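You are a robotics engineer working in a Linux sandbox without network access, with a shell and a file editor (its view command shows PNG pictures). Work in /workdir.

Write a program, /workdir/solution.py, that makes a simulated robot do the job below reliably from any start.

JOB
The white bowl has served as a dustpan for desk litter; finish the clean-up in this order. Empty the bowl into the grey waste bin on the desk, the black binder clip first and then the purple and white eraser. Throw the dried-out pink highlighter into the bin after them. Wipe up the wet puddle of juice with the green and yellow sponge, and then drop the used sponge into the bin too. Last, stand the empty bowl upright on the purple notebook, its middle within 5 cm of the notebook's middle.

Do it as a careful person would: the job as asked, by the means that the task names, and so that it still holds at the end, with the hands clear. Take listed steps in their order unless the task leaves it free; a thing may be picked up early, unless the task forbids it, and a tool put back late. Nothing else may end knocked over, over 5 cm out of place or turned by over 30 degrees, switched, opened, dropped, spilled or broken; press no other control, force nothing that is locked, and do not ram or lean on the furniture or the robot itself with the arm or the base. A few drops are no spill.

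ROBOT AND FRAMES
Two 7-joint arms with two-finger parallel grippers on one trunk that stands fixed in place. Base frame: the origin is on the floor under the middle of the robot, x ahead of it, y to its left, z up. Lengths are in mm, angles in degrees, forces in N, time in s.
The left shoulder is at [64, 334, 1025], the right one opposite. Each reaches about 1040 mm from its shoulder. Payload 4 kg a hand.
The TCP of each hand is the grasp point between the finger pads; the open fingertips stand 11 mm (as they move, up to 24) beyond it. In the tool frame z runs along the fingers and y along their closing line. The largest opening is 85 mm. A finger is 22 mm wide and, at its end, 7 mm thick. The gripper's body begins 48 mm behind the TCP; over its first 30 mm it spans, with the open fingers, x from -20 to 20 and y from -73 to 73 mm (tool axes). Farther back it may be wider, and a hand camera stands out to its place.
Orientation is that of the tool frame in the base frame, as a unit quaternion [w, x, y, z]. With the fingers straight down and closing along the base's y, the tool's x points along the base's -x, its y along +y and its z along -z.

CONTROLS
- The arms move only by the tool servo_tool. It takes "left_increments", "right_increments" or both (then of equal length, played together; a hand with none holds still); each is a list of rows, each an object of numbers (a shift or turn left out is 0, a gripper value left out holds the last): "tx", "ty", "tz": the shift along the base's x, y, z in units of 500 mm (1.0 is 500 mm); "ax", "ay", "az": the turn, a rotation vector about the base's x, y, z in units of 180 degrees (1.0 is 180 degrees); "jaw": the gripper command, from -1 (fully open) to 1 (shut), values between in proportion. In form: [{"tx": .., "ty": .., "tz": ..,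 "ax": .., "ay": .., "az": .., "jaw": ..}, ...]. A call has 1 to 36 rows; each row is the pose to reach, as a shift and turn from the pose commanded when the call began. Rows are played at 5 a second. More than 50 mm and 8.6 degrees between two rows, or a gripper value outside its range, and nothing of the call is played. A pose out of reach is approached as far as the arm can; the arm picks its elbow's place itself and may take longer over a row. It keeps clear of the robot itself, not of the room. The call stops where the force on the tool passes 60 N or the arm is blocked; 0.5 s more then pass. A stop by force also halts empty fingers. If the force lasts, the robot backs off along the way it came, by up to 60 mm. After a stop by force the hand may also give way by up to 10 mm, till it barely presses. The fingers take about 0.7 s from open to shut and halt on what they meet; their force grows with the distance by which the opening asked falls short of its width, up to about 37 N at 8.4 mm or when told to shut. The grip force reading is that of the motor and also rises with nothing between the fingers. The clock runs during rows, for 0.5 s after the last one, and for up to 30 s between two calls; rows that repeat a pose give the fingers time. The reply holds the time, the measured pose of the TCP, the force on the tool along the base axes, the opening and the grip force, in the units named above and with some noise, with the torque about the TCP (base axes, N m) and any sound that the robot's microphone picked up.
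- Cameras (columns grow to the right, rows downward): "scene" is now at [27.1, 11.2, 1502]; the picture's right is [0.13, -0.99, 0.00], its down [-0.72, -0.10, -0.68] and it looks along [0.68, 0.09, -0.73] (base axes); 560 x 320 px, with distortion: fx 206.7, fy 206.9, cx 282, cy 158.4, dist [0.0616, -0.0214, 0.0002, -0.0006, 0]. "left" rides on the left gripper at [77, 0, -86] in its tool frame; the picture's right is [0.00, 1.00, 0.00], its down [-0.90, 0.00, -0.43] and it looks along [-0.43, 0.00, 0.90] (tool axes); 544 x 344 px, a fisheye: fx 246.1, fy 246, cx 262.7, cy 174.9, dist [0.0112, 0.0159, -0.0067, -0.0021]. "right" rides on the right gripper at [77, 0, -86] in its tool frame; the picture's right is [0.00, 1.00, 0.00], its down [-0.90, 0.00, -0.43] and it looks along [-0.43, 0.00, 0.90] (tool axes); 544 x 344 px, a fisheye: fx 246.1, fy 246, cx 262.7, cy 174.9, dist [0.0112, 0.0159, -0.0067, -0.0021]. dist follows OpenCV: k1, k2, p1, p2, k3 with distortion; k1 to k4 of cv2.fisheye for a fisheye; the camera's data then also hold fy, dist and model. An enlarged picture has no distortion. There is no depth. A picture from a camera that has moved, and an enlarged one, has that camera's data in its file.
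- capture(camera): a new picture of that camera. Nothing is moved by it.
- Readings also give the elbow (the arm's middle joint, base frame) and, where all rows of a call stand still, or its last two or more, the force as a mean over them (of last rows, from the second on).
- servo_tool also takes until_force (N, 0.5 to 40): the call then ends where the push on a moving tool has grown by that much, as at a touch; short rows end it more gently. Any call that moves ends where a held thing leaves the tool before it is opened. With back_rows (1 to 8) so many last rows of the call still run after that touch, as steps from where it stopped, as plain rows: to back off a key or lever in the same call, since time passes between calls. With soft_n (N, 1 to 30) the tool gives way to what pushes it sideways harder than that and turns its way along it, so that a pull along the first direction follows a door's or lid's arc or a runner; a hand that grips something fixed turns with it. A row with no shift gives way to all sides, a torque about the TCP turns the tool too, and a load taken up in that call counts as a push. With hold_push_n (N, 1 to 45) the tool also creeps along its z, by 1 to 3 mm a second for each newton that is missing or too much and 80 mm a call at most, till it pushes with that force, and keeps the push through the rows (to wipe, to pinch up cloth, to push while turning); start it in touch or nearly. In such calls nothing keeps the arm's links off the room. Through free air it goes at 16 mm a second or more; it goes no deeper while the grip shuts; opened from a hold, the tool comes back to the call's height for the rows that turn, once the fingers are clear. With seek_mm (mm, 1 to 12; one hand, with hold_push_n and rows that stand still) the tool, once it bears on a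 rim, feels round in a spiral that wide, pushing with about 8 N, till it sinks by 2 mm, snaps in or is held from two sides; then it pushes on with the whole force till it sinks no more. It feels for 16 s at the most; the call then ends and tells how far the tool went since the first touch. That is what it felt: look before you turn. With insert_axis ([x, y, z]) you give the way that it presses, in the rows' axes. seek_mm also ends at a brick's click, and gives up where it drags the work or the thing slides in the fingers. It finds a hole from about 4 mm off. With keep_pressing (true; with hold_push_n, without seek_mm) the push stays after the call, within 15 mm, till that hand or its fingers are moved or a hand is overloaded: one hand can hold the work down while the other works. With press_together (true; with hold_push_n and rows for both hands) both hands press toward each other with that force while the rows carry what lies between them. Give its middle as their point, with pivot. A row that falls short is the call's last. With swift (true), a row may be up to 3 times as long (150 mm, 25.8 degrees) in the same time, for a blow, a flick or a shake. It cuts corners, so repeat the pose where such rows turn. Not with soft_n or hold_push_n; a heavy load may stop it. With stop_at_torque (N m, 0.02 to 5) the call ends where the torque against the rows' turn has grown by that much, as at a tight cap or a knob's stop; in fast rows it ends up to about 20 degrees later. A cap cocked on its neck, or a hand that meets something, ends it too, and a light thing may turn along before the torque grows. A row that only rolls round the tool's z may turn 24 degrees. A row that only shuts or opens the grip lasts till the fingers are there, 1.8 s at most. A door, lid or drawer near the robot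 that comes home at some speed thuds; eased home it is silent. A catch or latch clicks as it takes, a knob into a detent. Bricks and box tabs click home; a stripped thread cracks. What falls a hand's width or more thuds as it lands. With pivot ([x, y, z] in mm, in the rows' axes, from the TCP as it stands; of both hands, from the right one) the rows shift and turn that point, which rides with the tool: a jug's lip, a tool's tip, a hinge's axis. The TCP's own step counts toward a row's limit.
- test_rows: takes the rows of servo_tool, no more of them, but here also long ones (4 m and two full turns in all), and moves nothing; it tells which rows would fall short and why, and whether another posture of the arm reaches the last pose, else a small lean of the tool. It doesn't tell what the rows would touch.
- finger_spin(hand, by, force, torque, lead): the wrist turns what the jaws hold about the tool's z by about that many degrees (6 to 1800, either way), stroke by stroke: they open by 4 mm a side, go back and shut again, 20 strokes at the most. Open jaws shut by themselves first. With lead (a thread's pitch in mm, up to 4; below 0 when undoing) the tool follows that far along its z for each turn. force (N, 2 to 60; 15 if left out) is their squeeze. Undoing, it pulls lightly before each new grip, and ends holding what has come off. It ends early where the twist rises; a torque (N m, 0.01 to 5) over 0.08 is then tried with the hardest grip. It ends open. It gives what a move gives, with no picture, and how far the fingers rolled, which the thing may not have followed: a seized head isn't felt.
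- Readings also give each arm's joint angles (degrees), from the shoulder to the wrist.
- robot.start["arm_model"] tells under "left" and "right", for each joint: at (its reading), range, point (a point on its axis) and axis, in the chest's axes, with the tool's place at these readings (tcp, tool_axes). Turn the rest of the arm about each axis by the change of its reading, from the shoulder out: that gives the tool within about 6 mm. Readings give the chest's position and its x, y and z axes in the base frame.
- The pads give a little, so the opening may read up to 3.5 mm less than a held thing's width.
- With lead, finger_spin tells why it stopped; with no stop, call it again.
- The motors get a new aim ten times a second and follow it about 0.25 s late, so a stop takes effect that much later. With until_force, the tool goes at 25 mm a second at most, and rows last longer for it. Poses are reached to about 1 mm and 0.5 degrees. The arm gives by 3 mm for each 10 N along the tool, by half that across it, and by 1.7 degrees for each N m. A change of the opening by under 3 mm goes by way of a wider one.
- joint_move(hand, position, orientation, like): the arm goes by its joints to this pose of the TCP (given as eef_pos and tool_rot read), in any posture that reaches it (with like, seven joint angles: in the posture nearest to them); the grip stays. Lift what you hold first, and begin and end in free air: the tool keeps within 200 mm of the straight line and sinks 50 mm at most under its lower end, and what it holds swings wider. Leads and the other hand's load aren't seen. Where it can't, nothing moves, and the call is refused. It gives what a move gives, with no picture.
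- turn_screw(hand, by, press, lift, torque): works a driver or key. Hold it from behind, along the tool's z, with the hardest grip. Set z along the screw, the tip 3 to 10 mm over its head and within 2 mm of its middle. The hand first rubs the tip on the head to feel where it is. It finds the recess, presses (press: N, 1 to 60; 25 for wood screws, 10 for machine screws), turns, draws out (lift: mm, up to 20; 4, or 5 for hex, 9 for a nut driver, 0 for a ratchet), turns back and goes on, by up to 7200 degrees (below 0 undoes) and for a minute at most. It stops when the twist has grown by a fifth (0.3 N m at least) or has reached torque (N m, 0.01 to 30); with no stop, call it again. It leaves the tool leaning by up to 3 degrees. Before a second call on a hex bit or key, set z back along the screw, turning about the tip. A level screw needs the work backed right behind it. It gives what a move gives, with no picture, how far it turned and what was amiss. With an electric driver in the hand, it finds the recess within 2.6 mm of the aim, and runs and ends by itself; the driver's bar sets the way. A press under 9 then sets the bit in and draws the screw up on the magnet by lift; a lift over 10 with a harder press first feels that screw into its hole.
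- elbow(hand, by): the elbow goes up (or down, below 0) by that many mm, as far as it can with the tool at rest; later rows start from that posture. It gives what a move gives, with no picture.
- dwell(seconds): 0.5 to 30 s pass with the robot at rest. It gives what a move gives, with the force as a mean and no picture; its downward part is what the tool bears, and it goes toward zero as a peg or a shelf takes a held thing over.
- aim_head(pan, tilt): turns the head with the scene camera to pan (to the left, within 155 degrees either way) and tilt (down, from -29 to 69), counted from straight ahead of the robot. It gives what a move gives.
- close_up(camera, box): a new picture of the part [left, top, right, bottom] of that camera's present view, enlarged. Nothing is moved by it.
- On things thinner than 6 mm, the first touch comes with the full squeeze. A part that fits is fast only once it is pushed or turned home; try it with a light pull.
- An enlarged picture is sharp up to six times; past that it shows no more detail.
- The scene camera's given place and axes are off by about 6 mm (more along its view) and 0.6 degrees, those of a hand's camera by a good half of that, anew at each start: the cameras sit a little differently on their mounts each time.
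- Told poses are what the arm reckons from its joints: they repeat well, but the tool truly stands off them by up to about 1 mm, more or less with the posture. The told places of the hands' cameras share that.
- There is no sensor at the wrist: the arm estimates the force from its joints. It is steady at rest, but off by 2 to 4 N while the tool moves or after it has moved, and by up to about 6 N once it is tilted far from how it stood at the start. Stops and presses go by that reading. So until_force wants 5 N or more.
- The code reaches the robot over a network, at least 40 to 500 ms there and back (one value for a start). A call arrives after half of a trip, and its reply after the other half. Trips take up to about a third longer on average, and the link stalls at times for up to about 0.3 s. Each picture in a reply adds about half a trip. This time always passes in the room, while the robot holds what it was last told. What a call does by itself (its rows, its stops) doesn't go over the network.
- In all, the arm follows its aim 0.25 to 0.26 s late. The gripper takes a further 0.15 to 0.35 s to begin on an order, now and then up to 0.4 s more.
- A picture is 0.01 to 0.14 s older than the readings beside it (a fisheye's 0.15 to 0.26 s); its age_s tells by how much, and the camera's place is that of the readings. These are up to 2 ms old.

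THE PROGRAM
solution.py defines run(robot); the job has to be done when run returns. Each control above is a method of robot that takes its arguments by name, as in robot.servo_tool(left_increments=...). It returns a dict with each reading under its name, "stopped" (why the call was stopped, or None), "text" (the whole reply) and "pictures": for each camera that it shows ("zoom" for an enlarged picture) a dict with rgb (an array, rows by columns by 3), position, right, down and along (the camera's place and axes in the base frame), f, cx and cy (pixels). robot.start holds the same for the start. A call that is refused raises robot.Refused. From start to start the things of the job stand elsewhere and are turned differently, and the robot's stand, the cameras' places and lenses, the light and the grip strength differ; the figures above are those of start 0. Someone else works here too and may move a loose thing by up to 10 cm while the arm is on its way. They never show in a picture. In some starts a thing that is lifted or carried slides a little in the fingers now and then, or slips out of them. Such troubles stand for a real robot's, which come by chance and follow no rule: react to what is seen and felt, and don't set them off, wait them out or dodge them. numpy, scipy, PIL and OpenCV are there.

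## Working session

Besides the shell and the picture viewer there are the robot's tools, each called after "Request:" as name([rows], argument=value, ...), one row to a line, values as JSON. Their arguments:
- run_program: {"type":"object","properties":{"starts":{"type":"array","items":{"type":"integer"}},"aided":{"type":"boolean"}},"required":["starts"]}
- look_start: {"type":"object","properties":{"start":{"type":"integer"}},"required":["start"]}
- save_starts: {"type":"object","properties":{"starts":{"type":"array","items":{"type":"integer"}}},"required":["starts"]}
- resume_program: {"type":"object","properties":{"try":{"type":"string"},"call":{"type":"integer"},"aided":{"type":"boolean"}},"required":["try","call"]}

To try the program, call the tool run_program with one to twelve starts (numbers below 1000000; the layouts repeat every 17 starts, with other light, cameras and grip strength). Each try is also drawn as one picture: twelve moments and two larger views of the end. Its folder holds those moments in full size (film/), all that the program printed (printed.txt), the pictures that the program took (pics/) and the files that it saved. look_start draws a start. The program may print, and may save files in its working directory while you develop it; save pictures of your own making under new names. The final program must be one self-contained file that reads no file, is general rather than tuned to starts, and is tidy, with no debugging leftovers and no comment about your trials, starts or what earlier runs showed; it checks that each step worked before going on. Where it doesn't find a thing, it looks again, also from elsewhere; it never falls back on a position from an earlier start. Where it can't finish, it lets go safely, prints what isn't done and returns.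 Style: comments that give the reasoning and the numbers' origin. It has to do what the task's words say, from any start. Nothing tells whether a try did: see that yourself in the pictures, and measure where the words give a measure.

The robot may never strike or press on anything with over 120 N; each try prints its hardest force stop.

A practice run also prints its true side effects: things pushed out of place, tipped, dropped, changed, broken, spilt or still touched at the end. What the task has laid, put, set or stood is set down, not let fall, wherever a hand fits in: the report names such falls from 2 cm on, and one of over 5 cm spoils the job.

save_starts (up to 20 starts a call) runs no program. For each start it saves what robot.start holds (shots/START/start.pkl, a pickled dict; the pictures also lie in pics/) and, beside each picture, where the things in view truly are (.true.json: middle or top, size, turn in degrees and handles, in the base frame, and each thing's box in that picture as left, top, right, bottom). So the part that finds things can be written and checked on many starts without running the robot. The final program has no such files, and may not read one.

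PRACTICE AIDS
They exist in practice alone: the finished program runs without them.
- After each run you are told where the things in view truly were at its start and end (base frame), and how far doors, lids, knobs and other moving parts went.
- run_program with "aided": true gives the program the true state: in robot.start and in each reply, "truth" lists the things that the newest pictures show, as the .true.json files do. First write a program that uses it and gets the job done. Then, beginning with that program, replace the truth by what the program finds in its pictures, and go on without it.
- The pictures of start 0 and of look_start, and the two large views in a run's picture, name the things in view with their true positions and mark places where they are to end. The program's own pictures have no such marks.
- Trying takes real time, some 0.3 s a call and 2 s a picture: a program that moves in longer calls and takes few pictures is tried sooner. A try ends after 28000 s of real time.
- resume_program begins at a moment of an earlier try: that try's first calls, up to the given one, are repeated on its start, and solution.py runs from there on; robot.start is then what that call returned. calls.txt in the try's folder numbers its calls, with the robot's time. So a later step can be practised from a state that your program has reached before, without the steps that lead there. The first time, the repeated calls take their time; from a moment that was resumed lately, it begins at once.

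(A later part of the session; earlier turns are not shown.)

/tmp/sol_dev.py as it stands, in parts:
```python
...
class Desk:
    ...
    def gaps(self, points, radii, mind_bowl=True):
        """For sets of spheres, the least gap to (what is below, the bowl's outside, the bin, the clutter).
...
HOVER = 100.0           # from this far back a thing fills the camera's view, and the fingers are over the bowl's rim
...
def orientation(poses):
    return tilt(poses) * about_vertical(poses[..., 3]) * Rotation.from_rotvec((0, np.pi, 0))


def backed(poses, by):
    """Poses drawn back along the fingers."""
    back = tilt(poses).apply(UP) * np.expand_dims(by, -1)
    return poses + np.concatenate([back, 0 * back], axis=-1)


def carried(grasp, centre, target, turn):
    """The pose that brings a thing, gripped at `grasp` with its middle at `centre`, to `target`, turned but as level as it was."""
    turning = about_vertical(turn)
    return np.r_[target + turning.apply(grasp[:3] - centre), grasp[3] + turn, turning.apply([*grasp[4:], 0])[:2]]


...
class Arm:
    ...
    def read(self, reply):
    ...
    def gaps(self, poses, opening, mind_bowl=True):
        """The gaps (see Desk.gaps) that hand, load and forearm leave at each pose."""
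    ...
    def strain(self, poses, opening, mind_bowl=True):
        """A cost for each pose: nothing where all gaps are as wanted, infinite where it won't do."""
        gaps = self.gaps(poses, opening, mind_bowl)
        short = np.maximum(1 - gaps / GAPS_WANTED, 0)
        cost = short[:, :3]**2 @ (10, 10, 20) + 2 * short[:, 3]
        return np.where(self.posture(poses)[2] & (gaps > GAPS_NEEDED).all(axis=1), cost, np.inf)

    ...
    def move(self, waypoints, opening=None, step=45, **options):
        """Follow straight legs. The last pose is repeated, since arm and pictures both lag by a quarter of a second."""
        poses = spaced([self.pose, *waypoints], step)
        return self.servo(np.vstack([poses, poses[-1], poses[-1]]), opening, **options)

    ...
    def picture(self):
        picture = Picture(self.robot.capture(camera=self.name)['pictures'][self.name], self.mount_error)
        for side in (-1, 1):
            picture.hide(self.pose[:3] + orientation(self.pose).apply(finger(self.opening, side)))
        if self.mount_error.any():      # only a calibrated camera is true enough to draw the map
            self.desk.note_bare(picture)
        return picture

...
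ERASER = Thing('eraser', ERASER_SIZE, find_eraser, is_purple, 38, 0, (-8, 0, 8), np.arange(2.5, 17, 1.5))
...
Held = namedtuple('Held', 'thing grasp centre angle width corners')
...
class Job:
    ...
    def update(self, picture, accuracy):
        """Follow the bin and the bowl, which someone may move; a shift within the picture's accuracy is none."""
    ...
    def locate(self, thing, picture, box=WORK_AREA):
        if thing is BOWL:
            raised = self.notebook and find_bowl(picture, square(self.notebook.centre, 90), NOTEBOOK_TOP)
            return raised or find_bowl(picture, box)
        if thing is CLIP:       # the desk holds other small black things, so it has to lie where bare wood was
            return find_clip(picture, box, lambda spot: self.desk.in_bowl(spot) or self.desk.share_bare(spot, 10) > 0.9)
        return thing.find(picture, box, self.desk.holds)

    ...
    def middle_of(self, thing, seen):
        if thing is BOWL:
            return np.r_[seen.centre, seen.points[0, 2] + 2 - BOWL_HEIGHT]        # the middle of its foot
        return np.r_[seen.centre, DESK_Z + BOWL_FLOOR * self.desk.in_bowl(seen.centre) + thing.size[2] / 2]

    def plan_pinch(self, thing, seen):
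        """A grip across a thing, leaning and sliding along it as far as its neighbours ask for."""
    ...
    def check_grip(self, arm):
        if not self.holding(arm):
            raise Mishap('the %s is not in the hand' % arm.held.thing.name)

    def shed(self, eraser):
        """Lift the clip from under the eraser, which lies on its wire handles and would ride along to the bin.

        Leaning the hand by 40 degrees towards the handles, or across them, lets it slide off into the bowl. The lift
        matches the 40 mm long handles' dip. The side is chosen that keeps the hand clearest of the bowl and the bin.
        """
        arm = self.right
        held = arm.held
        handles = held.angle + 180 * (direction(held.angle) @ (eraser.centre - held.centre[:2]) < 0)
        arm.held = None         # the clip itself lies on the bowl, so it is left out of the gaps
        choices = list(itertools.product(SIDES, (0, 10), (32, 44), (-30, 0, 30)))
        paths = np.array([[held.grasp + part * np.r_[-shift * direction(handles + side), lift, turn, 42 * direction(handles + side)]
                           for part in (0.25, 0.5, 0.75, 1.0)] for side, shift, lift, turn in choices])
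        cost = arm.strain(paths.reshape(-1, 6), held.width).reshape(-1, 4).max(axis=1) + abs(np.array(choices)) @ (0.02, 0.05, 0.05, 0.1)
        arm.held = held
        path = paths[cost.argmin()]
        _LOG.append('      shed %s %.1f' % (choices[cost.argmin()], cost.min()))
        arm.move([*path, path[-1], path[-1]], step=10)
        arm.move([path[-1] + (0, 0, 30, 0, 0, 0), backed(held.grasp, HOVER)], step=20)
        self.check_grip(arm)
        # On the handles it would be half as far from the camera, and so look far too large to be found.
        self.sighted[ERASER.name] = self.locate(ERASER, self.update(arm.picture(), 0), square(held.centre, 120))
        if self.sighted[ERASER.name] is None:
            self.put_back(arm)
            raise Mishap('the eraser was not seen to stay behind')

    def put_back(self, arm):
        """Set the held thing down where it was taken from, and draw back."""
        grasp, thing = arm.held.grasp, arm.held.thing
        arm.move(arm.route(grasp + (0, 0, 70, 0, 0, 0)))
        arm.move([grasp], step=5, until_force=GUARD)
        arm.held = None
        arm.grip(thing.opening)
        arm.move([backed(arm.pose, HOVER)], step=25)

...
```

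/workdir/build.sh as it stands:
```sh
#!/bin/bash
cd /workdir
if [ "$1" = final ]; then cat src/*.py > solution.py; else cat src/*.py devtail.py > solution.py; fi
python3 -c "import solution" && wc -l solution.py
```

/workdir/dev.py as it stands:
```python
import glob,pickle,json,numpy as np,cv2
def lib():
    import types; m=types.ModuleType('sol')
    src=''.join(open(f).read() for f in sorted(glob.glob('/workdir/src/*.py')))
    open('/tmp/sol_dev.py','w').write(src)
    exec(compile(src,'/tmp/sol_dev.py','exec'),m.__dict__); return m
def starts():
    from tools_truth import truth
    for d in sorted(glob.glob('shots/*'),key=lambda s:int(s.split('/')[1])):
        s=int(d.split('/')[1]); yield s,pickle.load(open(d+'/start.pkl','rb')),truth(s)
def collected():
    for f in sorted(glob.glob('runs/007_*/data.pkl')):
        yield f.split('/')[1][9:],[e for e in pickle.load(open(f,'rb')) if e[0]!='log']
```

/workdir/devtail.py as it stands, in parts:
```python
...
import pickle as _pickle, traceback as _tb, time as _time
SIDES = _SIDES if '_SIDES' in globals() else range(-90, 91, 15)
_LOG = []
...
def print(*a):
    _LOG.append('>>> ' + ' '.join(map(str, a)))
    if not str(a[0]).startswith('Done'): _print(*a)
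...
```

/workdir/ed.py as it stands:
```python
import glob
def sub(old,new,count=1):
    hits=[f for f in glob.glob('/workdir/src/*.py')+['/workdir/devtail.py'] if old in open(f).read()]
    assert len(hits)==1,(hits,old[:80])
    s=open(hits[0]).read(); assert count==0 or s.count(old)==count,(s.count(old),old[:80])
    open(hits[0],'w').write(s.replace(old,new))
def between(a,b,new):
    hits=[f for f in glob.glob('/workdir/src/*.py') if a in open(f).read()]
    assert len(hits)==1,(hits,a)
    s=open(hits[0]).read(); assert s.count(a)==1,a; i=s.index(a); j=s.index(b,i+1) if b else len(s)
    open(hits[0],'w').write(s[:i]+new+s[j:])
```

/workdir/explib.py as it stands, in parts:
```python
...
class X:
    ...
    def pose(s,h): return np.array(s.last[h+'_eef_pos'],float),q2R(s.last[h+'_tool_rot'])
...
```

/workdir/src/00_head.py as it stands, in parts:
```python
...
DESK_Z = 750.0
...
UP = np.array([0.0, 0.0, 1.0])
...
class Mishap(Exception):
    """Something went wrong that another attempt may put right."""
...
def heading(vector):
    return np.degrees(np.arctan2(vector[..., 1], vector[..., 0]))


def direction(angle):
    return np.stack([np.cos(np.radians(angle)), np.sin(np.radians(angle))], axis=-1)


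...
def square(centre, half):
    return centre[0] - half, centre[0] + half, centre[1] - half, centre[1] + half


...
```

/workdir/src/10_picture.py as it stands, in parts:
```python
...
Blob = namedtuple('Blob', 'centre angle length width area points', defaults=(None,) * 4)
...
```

```bash
cd /workdir; python3 - <<'E'
from ed import *
between('    def shed(self','    def put_back','''    def plan_shedding(self, held, eraser):
        """Lift clip and eraser 30 mm, turn them inside the bowl, then lean by 44 degrees towards the handles or across them.

        The eraser slides at about 35 degrees, and the lift lets the 40 mm long handles dip. The turn brings the lean
        to a side that is within reach and away from the bin.
        """
        handles = held.angle + 180 * (direction(held.angle) @ (eraser.centre - held.centre[:2]) < 0)
        pivot = np.r_[(held.centre[:2] + eraser.centre) / 2, DESK_Z]
        choices, paths = list(itertools.product(range(-180, 181, 20), SIDES, (0, 12))), []
        for turn, side, rise in choices:
            turning = [carried(held.grasp, pivot, pivot + 30 * UP, turn * part) for part in (0, 1 / 3, 2 / 3, 1)]
            leaning = np.r_[0, 0, rise, 0, 44 * direction(handles + turn + side)]
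            paths.append(turning + [turning[-1] + leaning * part for part in (0.25, 0.5, 0.75, 1)])
        cost = self.right.strain(np.reshape(paths, (-1, 6)), held.width).reshape(len(paths), -1).max(axis=1)
        cost += np.abs(choices) @ (0.015, 0.015, 0.05)
        _LOG.append('      shed %s %.1f' % (choices[cost.argmin()], cost.min()))
        return paths[cost.argmin()] if np.isfinite(cost.min()) else None

    def shed(self, eraser):
        """Tip the eraser off the clip's wire handles, on which it would ride along to the bin."""
        arm = self.right
        path = self.plan_shedding(arm.held, eraser)
        if path:
            # Then upright again and up to the hover, set back so that the clip does not hide the bowl's bottom.
            hover = backed(path[3], HOVER - 30) - np.r_[orientation(path[3]).apply([15, 0, 0]), 0, 0, 0]
            arm.move([*path, path[-1], path[-1], path[-1] + (0, 0, 25, 0, 0, 0), hover], step=15)
            self.check_grip(arm)
            # On the handles it would be half as far from the camera, and so look far too large to be found.
            self.sighted[ERASER.name] = self.locate(ERASER, self.update(arm.picture(), 0), square(eraser.centre, 120))
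        if not self.sighted.get(ERASER.name):
            self.put_back(arm)
            raise Mishap('the eraser was not seen to stay behind')

''')
sub("else range(-90, 91, 15)","else range(-90, 91, 30)")
E
cat > t11.py <<'E'
from dev import *
import types,itertools,time
S=lib(); S.SIDES=range(-90,91,30); S._LOG=[]
def f(a): return None if a is None else ' '.join('%.0f'%x for x in a)
for s,st,T in starts():
    if s>16: break
    J=S.Job(types.SimpleNamespace(start=st)); d=J.desk; arm=J.right
    d.bin=np.array(T['waste bin']['centre'][:2]); d.bowl=np.array(T['cereal bowl']['centre'][:2]); d.bare[:]=True
    arm.pose[3]=-180
    t=T['binder clip']; clip=S.Blob(np.array(t['centre'][:2])-15*S.direction(t['yaw']+90),t['yaw']+90)
    g=J.plan_pinch(S.CLIP,clip); m=J.middle_of(S.CLIP,clip); t0=time.time()
    h=S.Held(S.CLIP,g,m,clip.angle,32,np.zeros((1,3)))
    p=J.plan_shedding(h,S.Blob(clip.centre+27*S.direction(clip.angle)-5*S.direction(t['yaw']),0))
    print(s,f(g[2:]),S._LOG[-1],p and f(p[-1][2:]),p and f(arm.gaps(np.array(p),32).min(axis=0)),round(time.time()-t0,1))
E
python3 t11.py; ./build.sh
```

```text
0 788 -192 4 -6       shed (-20, 30, 12) 1.4 830 -212 45 -8 7 inf 52 516 0.1
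1 788 -264 -6 -4       shed (0, -30, 12) 1.1 830 -264 -24 -44 4 inf 229 210 0.1
2 788 -180 -3 6       shed (40, 30, 0) 1.0 818 -140 -22 -39 6 inf 77 326 0.1
3 788 -269 -6 -4       shed (0, 30, 12) 1.1 830 -269 17 -41 10 inf 96 434 0.1
4 788 -270 6 3       shed (80, 0, 0) 1.2 818 -190 -46 14 10 inf 45 546 0.1
5 788 -99 6 3       shed (40, 30, 12) 1.6 830 -59 -36 28 8 inf 26 528 0.1
6 788 -244 4 6       shed (40, 0, 0) 1.1 818 -204 -41 25 9 inf 21 539 0.1
7 789 -211 -3 6       shed (40, -30, 0) 1.0 819 -171 -48 18 3 inf 35 532 0.1
8 788 -93 -6 -4       shed (0, 30, 0) 0.4 818 -93 14 -43 6 inf 51 408 0.1
9 788 -187 -3 6       shed (0, 0, 0) 0.0 818 -187 -47 11 9 inf 36 585 0.1
10 788 -171 6 -4       shed (-60, 30, 12) 1.9 830 -231 41 -23 5 inf 110 491 0.1
11 788 -270 6 3       shed (60, 0, 12) 1.8 830 -210 -38 29 19 inf 22 543 0.1
12 788 -173 4 -6       shed (0, -30, 12) 1.1 830 -173 44 -23 4 inf 107 467 0.1
13 788 -270 6 3       shed (60, 0, 0) 0.9 818 -210 -38 29 10 inf 48 518 0.1
14 788 -145 6 -4       shed (-40, -30, 12) 1.6 830 -185 38 -32 4 inf 61 473 0.1
15 788 -269 6 3       shed (80, 0, 12) 2.1 830 -189 -46 13 18 inf 22 539 0.1
16 788 -263 -6 -4       shed (0, -30, 12) 1.1 830 -263 -23 -44 4 inf 105 424 0.1
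1223 solution.py
```

```bash
cd /workdir; python3 - <<'E'
from ed import *
sub('''        cost += np.abs(choices) @ (0.015, 0.015, 0.05)
''','''        homeward = np.array(paths)[:, -1, 4:] @ direction(heading(self.right.shoulder - pivot))     # this winds the wrist up
        cost += np.abs(choices) @ (0.015, 0.015, 0.05) + 0.1 * np.maximum(homeward, 0)
''')
E
python3 t11.py; ./build.sh
```

```text
0 788 -192 4 -6       shed (-20, 30, 12) 1.4 830 -212 45 -8 7 inf 52 516 0.1
1 788 -264 -6 -4       shed (0, 30, 12) 1.1 830 -264 20 -39 12 inf 229 323 0.1
2 788 -180 -3 6       shed (80, 30, 0) 1.7 818 -100 8 -44 6 inf 77 354 0.1
3 788 -269 -6 -4       shed (20, 30, 12) 1.4 830 -249 30 -33 10 inf 96 458 0.1
4 788 -270 6 3       shed (180, 30, 0) 3.2 818 -90 16 -42 13 inf 47 451 0.1
5 788 -99 6 3       shed (-100, 30, 12) 2.5 830 -199 46 2 8 inf 38 509 0.1
6 788 -244 4 6       shed (180, 0, 0) 2.7 818 -64 16 -46 8 inf 66 428 0.1
7 789 -211 -3 6       shed (120, 30, 0) 2.3 819 -91 18 -45 4 inf 35 427 0.1
8 788 -93 -6 -4       shed (0, 30, 0) 0.7 818 -93 14 -43 6 inf 51 408 0.1
9 788 -187 -3 6       shed (140, 0, 0) 2.1 818 -47 29 -39 9 inf 41 489 0.1
10 788 -171 6 -4       shed (-60, 30, 12) 1.9 830 -231 41 -23 5 inf 110 491 0.1
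11 788 -270 6 3       shed (160, 60, 0) 3.3 818 -110 21 -35 7 inf 48 467 0.1
12 788 -173 4 -6       shed (0, -30, 12) 1.1 830 -173 44 -23 4 inf 107 467 0.1
13 788 -270 6 3       shed (180, 30, 0) 3.1 818 -90 16 -42 13 inf 103 420 0.1
14 788 -145 6 -4       shed (-40, -30, 12) 1.6 830 -185 38 -32 4 inf 61 473 0.1
15 788 -269 6 3       shed (180, 30, 0) 3.3 818 -89 17 -41 13 inf 32 447 0.1
16 788 -263 -6 -4       shed (0, 30, 12) 1.1 830 -263 20 -39 12 inf 105 451 0.1
1224 solution.py
```

Request:
run_program(starts=[4,9,11], aided=true)

```text
start 4: the program ran to its end; ended at 228 s after 130 calls; force stops 0; side effects: none; picture: runs/010_start4/film.png
truly, at the start (base frame, mm): binder clip middle [570.0, -121.0, 766.0], turned 0.0 degrees; waste bin middle [575.0, 150.0, 885.0], turned -90.0 degrees; eraser middle [575.0, -108.0, 770.0], turned -1.0 degrees; highlighter middle [649.0, -17.0, 758.0], turned -174.0 degrees; sponge middle [534.0, -275.0, 766.0]; cereal bowl middle [575.0, -120.0, 784.0], turned -90.0 degrees; notebook middle [525.0, 410.0, 756.0], turned -58.0 degrees
truly, at the end (base frame, mm): waste bin middle [575.0, 150.0, 885.0], turned -90.0 degrees; cereal bowl middle [522.0, 401.0, 797.0], turned -73.0 degrees; notebook middle [525.0, 410.0, 756.0], turned -58.0 degrees; left tempo fader middle [502.0, -758.0, 791.0], slid to 18.0 (shut 0.0, open 36.0); left play key middle [485.0, -782.0, 787.0], slid to -0.0 (shut 0.0, open 2.0); left pad mode key middle [503.0, -780.0, 787.0], slid to -0.0 (shut 0.0, open 2.0); left cue key middle [484.0, -808.0, 787.0], slid to -0.0 (shut 0.0, open 2.0)
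truly, parts that move: tape stop key slides from 0 (shut) to 2 (open) mm: -0 at the start, -0 to -0 on the way, -0 at the end; platter turns from 0 (shut) to 360 (open) degrees: -0 at the start, -0 to -0 on the way, -0 at the end; tape rewind key slides from 0 (shut) to 2 (open) mm: -0 at the start, -0 to -0 on the way, -0 at the end; tape play key slides from 0 (shut) to 2 (open) mm: -0 at the start, -0 to -0 on the way, -0 at the end; speed switch slides from 0 (shut) to 30 (open) mm: 0 at the start, 0 to 0 on the way, 0 at the end; tape record key slides from 0 (shut) to 2 (open) mm: -0 at the start, -0 to -0 on the way, -0 at the end; tape recorder lid turns from 0 (shut) to 100 (open) degrees: -0 at the start, -0 to -0 on the way, -0 at the end; record player start key slides from 0 (shut) to 2 (open) mm: -0 at the start, -0 to -0 on the way, -0 at the end
Trying again: the highlighter is not in the hand
steps done 7 clock 228.5 cpu 9

start 9: the program ran to its end; ended at 271 s after 121 calls; force stops 0; side effects: none; picture: runs/010_start9/film.png
truly, at the start (base frame, mm): binder clip middle [530.0, -70.0, 766.0], turned 83.0 degrees; waste bin middle [496.0, 183.0, 885.0], turned -80.0 degrees; eraser middle [518.0, -64.0, 770.0], turned 82.0 degrees; highlighter middle [640.0, -80.0, 758.0], turned -90.0 degrees; sponge middle [442.0, -219.0, 766.0]; cereal bowl middle [530.0, -65.0, 784.0], turned -7.0 degrees; notebook middle [470.0, 455.0, 756.0], turned 4.0 degrees
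truly, at the end (base frame, mm): waste bin middle [496.0, 182.0, 885.0], turned -80.0 degrees; cereal bowl middle [463.0, 450.0, 797.0], turned 55.0 degrees; notebook middle [470.0, 455.0, 756.0], turned 4.0 degrees; left tempo fader middle [452.0, -758.0, 791.0], slid to 18.0 (shut 0.0, open 36.0); left play key middle [435.0, -782.0, 787.0], slid to -0.0 (shut 0.0, open 2.0); left pad mode key middle [453.0, -780.0, 787.0], slid to -0.0 (shut 0.0, open 2.0); left cue key middle [434.0, -808.0, 787.0], slid to -0.0 (shut 0.0, open 2.0); left deck first pad middle [469.0, -780.0, 787.0], slid to -0.0 (shut 0.0, open 2.0); left deck second pad middle [468.0, -799.0, 787.0], slid to -0.0 (shut 0.0, open 2.0); left beat key middle [434.0, -834.0, 787.0], slid to -0.0 (shut 0.0, open 2.0); left deck third pad middle [468.0, -819.0, 787.0], slid to -0.0 (shut 0.0, open 2.0)
truly, parts that move: tape stop key slides from 0 (shut) to 2 (open) mm: -0 at the start, -0 to -0 on the way, -0 at the end; tape record key slides from 0 (shut) to 2 (open) mm: -0 at the start, -0 to -0 on the way, -0 at the end; tape recorder lid turns from 0 (shut) to 100 (open) degrees: -0 at the start, -0 to -0 on the way, -0 at the end; tape rewind key slides from 0 (shut) to 2 (open) mm: -0 at the start, -0 to -0 on the way, -0 at the end; tape play key slides from 0 (shut) to 2 (open) mm: -0 at the start, -0 to -0 on the way, -0 at the end; speed switch slides from 0 (shut) to 30 (open) mm: 0 at the start, 0 to 0 on the way, 0 at the end; platter turns from 0 (shut) to 360 (open) degrees: -0 at the start, -0 to -0 on the way, -0 at the end; top desk drawers desk drawer slides from 0 (shut) to 385 (open) mm: 0 at the start, 0 to 0 on the way, 0 at the end
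Trying again: the highlighter is not in the hand
steps done 7 clock 271.2 cpu 9

start 11: the program ran to its end; ended at 241 s after 123 calls; force stops 0; side effects: none; picture: runs/010_start11/film.png
truly, at the start (base frame, mm): binder clip middle [520.0, -121.0, 766.0], turned 0.0 degrees; waste bin middle [525.0, 150.0, 885.0], turned -90.0 degrees; eraser middle [525.0, -108.0, 770.0], turned -1.0 degrees; highlighter middle [570.0, -11.0, 758.0], turned -13.0 degrees; sponge middle [462.0, -305.0, 766.0]; cereal bowl middle [525.0, -120.0, 784.0], turned -90.0 degrees; notebook middle [636.0, 517.0, 756.0], turned 13.0 degrees
truly, at the end (base frame, mm): waste bin middle [525.0, 150.0, 885.0], turned -90.0 degrees; sponge middle [564.0, 171.0, 786.0]; cereal bowl middle [632.0, 508.0, 797.0], turned -110.0 degrees; notebook middle [636.0, 517.0, 756.0], turned 13.0 degrees; left tempo fader middle [452.0, -758.0, 791.0], slid to 18.0 (shut 0.0, open 36.0); left play key middle [435.0, -782.0, 787.0], slid to -0.0 (shut 0.0, open 2.0); left cue key middle [434.0, -808.0, 787.0], slid to -0.0 (shut 0.0, open 2.0); left deck first pad middle [469.0, -780.0, 787.0], slid to -0.0 (shut 0.0, open 2.0); left deck second pad middle [468.0, -799.0, 787.0], slid to -0.0 (shut 0.0, open 2.0); left beat key middle [434.0, -834.0, 787.0], slid to -0.0 (shut 0.0, open 2.0); left deck third pad middle [468.0, -819.0, 787.0], slid to -0.0 (shut 0.0, open 2.0)
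truly, parts that move: platter turns from 0 (shut) to 360 (open) degrees: -0 at the start, -0 to -0 on the way, -0 at the end; tape stop key slides from 0 (shut) to 2 (open) mm: -0 at the start, -0 to -0 on the way, -0 at the end; tape rewind key slides from 0 (shut) to 2 (open) mm: -0 at the start, -0 to -0 on the way, -0 at the end; tape play key slides from 0 (shut) to 2 (open) mm: -0 at the start, -0 to -0 on the way, -0 at the end; speed switch slides from 0 (shut) to 30 (open) mm: 0 at the start, 0 to 0 on the way, 0 at the end; tape record key slides from 0 (shut) to 2 (open) mm: -0 at the start, -0 to -0 on the way, -0 at the end; record player start key slides from 0 (shut) to 2 (open) mm: -0 at the start, -0 to -0 on the way, -0 at the end; tape recorder lid turns from 0 (shut) to 100 (open) degrees: -0 at the start, -0 to -0 on the way, -0 at the end
steps done 7 clock 241.1 cpu 8
```

```bash
cd /workdir; cat > lg.py <<'E'
# compact log: python3 lg.py rundir from_pattern to_pattern
import sys,re
L=open(sys.argv[1]+'/log.txt').read().split('\n'); a=sys.argv[2] if len(sys.argv)>2 else ''; b=sys.argv[3] if len(sys.argv)>3 else '~~~'
on=False
for l in L:
    if not on and a in l: on=True
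    if on:
        if 'update:' in l and '-u' not in sys.argv or 'scene<' in l or ('route:' in l and '-r' not in sys.argv): continue
        l=l.replace('servo<move<','').replace('<pick_up','').replace('right picture<','').replace('right hand out of reach, approached as far as the arm can: row 1','')
        if '-q' not in sys.argv: l=re.sub(r' q\[[^]]*\]','',l)
        print(l.strip()[:230])
        if b in l: break
E
python3 lg.py runs/010_start4 'Done: put the eraser' ; python3 lg.py runs/010_start9 'Done: put the eraser' 'Trying'
```

```text
>>> Done: put the eraser into the bin
best_grasp: [662 -21 779 -174 3.5 -6.1] gaps [2.4 10.8 28 42]
48 t89 r go<approach n16  pos[668 -32 878] w31.5 f0 F[-0.5 -1.0 -0.1] e[393 -170 1227]
50 pic#20 approach
locate: highlighter [643 -18.2] a6 118x19
best_grasp: [667 -18.2 779 -174 -0.0 -7.0] gaps [2.6 14.6 27 42]
51 t94 r pick_up n12 {'until_force': 8.0} pos[667 -18.7 780] w31.5 f0 F[0.0 -0.6 1.9] e[396 -154 1208]
52 t96 r grip n3  pos[667 -18.7 780] w0.0 f35 F[-0.4 -0.4 1.5] e[396 -155 1208]
>>> Trying again: the highlighter is not in the hand
53 t98 r servo<move n7  pos[668 -30 880] w31.8 f0 F[-1.2 0.8 -0.5] e[379 -172 1249]
54 t101 r go<look_at<views n13  pos[621 -26 1078] w85.0 f0 F[0.6 -0.6 1.2] e[264 -170 1356]
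55 pic#21 look_at<views<first<search
locate: highlighter [703 25] a3 116x21
best_grasp: [703 19.7 782 -177 -0.0 -14.0] gaps [2.8 40 28 16.5]
56 t105 r go<approach n13  pos[703 -3.9 878] w31.8 f0 F[-0.5 -0.6 1.2] e[409 -183 1209]
58 pic#23 approach
locate: highlighter [700 25] a1 118x20
best_grasp: [700 18.8 782 -179 -0.0 -14.0] gaps [2.9 38 27 20]
59 t111 r pick_up n13 {'until_force': 8.0} pos[700 18.6 782] w31.8 f0 F[-0.3 -0.7 -0.8] e[418 -163 1169]
60 t113 r grip n3  pos[700 18.5 782] w15.0 f44 F[-0.8 -0.3 -0.3] e[418 -163 1169]
61 t114 r pick_up n6  pos[699 -5.9 879] w15.0 f43 F[0.1 0.3 0.6] e[405 -184 1216]
63 t118 r go<look_at<look_into_bin<throw_away n15  pos[494 127 1160] w14.3 f44 F[0.4 -0.7 -0.2] e[221 -123 1354]
64 pic#25 look_at<look_into_bin<throw_away
65 t121 r go<throw_away n8  pos[574 146 1080] w14.3 f44 F[-1.1 0.4 -0.2] e[259 -132 1338]
66 t123 r grip<throw_away n3  pos[574 146 1080] w85.0 f0 F[-0.9 0.2 -0.1] e[259 -132 1338] heard: thud
67 t126 r go<look_at<look_into_bin<throw_away n11  pos[513 115 1151] w85.0 f0 F[1.9 -0.5 -0.4] e[192 -162 1387]
68 pic#26 look_at<look_into_bin<throw_away
in_bin: highlighter True
>>> Done: throw the highlighter into the bin
best_grasp: [536 -267 781 -90 0.0 0.0] gaps [19.0 29 205 28]
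69 t129 r go<approach n15  pos[536 -267 881] w82.2 f0 F[-0.1 -2.4 0.3] e[285 -300 1379]
71 pic#28 approach
locate: sponge [535 -275] a89 94x64
best_grasp: [535 -275 781 -91 0.0 0.0] gaps [19.0 37 214 28]
72 t135 r pick_up n14 {'until_force': 8.0} pos[535 -275 782] w82.2 f0 F[-0.2 -0.4 1.6] e[339 -292 1337]
73 t136 r grip n3  pos[536 -275 784] w44.8 f7 F[0.0 -0.4 4.3] e[338 -292 1338]
74 pic#29 holding<check_grip
75 t138 r pick_up n6  pos[534 -275 879] w44.4 f5 F[0.0 -1.1 0.0] e[286 -298 1378]
76 pic#30 holding<check_grip
77 t140 r go<look_at<check_puddle n6  pos[638 -330 985] w44.4 f6 F[-0.6 -1.0 -0.1] e[328 -349 1349]
78 pic#31 look_at<check_puddle<wipe
check_puddle: wet 5816
plan_lanes: [675 -281 781 -91 0.0 0.0] [607 -279 781 -91 0.0 0.0] [608 -247 781 -91 0.0 0.0] [675 -249 781 -91 0.0 0.0]
80 t144 r go<wipe n13  pos[674 -280 826] w44.4 f5 F[0.4 -1.1 0.2] e[394 -296 1279]
81 t147 r wipe n13 {'until_force': 5} pos[675 -280 788] w44.8 f6 F[0.0 -1.0 0.6] e[407 -296 1261] stopped in row 10 (right hand): the force on the tool changed by as much as was asked; the commanded pose now lies on the row's line
82 t149 r wipe n8 {'hold_push_n': 5} pos[608 -279 785] w44.8 f7 F[3.0 -2.0 3.0] e[373 -297 1304]
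83 t150 r wipe n5 {'hold_push_n': 5} pos[606 -250 784] w44.8 f7 F[-1.3 -4.8 4.5] e[373 -278 1301]
84 t152 r wipe n8 {'hold_push_n': 5} pos[674 -246 783] w44.8 f7 F[-4.6 -0.2 4.8] e[409 -280 1255]
85 t155 r wipe n8 {'hold_push_n': 5} pos[611 -248 783] w44.8 f7 F[3.1 -1.4 5.2] e[375 -282 1300]
86 t156 r wipe n5 {'hold_push_n': 5} pos[605 -276 783] w44.8 f7 F[0.7 3.4 5.6] e[374 -299 1304]
87 t158 r wipe n8 {'hold_push_n': 5} pos[672 -283 783] w44.8 f7 F[-4.2 -0.3 5.0] e[409 -304 1258]
88 t160 r wipe n6  pos[675 -284 862] w44.4 f6 F[-0.2 -1.2 -0.3] e[385 -307 1291]
89 pic#33 holding<check_grip<wipe
90 t162 r go<look_at<check_puddle n6  pos[640 -329 985] w44.4 f6 F[-0.1 -0.1 -1.0] e[331 -360 1346]
91 pic#34 look_at<check_puddle<wipe
check_puddle: wet 648
plan_lanes: [638 -323 781 -181 0.0 0.0] [639 -291 781 -181 0.0 0.0]
93 t167 r go<wipe n20  pos[639 -323 826] w44.4 f6 F[-0.5 -0.3 0.5] e[374 -283 1301]
94 t168 r go<wipe n2  pos[638 -323 826] w44.4 f5 F[0.0 -0.6 -0.9] e[374 -287 1302]
95 t171 r wipe n13 {'until_force': 5} pos[639 -323 788] w44.8 f6 F[-0.7 -0.9 0.6] e[389 -284 1283] stopped in row 10 (right hand): the force on the tool changed by as much as was asked; the commanded pose now lies on the row's lin
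96 t172 r wipe n5 {'hold_push_n': 5} pos[639 -293 784] w44.8 f6 F[0.9 -4.9 4.3] e[388 -267 1281]
97 t174 r wipe n5 {'hold_push_n': 5} pos[638 -319 784] w44.8 f7 F[-0.8 1.4 4.4] e[389 -286 1283]
98 t176 r wipe n6  pos[637 -322 862] w44.4 f6 F[0.5 -1.3 0.6] e[360 -289 1317]
99 pic#36 holding<check_grip<wipe
100 t179 r go<look_at<check_puddle n15  pos[640 -372 986] w44.4 f5 F[-0.1 -0.2 -1.5] e[329 -393 1342]
101 pic#37 look_at<check_puddle<wipe
check_puddle: wet 0
>>> Done: wipe up the juice
103 t183 r go<look_at<look_into_bin<throw_away n13  pos[532 74 1158] w44.4 f6 F[0.9 -1.1 -0.7] e[268 -183 1360]
104 pic#39 look_at<look_into_bin<throw_away
105 t184 r go<throw_away n5  pos[574 141 1096] w44.4 f5 F[0.7 -1.4 0.0] e[258 -143 1345]
106 pic#40 holding<check_grip<throw_away
107 t186 r grip<throw_away n3  pos[574 141 1095] w85.0 f0 F[0.6 -0.9 1.0] e[257 -142 1346] heard: thud
108 t188 r go<look_at<look_into_bin<throw_away n5  pos[542 78 1152] w85.0 f0 F[-0.1 -0.8 -0.5] e[243 -217 1387]
109 pic#41 look_at<look_into_bin<throw_away
in_bin: sponge True
>>> Done: drop the sponge into the bin
110 t193 r go n19  pos[300 -620 1150] w85.0 f0 F[0.1 0.4 0.1] e[119 -367 1440]
111 t196 l go<look_at<views n14  pos[575 -75 1079] w85.0 f0 F[-0.9 0.0 1.4] e[315 168 1317]
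112 pic#42 left picture<look_at<views<first<search
locate: bowl [578 -119] a0
best_grasp: [514 -83 819 60 -10.4 6.0] gaps [40 inf 46 17.9]
113 t198 l go<approach n8  pos[496 -72 916] w35.7 f0 F[-0.1 0.3 1.7] e[240 154 1362]
115 pic#44 left picture<approach
locate: bowl [578 -120] a0
best_grasp: [514 -83 819 60 -10.4 6.0] gaps [40 inf 45 17.9]
116 t204 l pick_up n13 {'until_force': 8.0} pos[515 -83 819] w35.7 f0 F[0.3 -0.3 1.4] e[281 120 1315]
117 t206 l grip n3  pos[515 -83 819] w11.5 f43 F[0.1 -1.5 1.2] e[279 120 1316]
118 t207 l pick_up n5  pos[514 -83 878] w11.5 f44 F[-0.2 -0.5 -2.9] e[262 136 1339]
120 t212 l go<hold_over_notebook<stand_bowl n20  pos[452 419 1051] w11.5 f44 F[0.2 -0.6 -1.5] e[104 336 1443]
121 t214 l go<hold_over_notebook<stand_bowl n6  pos[453 418 881] w11.5 f43 F[-0.9 -0.2 -1.5] e[205 343 1420]
123 pic#47 left picture<hold_over_notebook<stand_bowl
124 t218 l stand_bowl n20 {'until_force': 5} pos[455 419 838] w5.6 f42 F[1.8 -1.0 3.0] e[234 367 1406] stopped in row 18 (left hand): the force on the tool changed by as much as was asked; the commanded pose now lies on the row's 
125 t221 l grip<stand_bowl n3  pos[454 419 840] w36.0 f0 F[-0.7 -1.0 1.1] e[231 368 1407]
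126 t223 l stand_bowl n7  pos[430 425 933] w36.0 f0 F[0.3 -0.2 0.3] e[147 341 1436]
127 t225 l go<look_at<stand_bowl n6  pos[553 438 1061] w85.0 f0 F[-0.2 -0.6 1.4] e[292 409 1367]
128 pic#48 left picture<look_at<stand_bowl
locate: bowl [525 401] a0
>>> Done: stand the bowl on the notebook
129 t226 r go<clear_hands n3  pos[300 -619 1150] w85.0 f0 F[1.3 -2.7 -0.4] e[115 -365 1440]
130 t228 l go<clear_hands n7  pos[380 399 1170] w85.0 f0 F[0.0 0.1 0.8] e[73 339 1445]

>>> Done: put the eraser into the bin
best_grasp: [642 -122 779 -90 6.1 -3.5] gaps [2.4 8.2 150 43]
46 t106 r go<approach n14  pos[654 -128 879] w32.4 f0 F[-1.7 0.6 0.1] e[426 -316 1233]
47 t108 r go<approach n0 {'by': 200} pos[653 -128 879] w32.4 f0 F[-0.3 -0.1 0.2] e[403 -263 1259]
49 pic#20 approach
locate: highlighter [641 -85] a90 116x19
best_grasp: [643 -123 779 -90 6.1 -3.5] gaps [2.4 5.1 152 43]
50 t116 r pick_up n13 {'until_force': 8.0} pos[643 -123 779] w32.4 f0 F[-1.1 0.8 -0.1] e[421 -258 1229]
51 t118 r grip n3  pos[643 -123 780] w0.0 f26 F[-1.5 0.1 -0.4] e[421 -258 1229]
>>> Trying again: the highlighter is not in the hand
```

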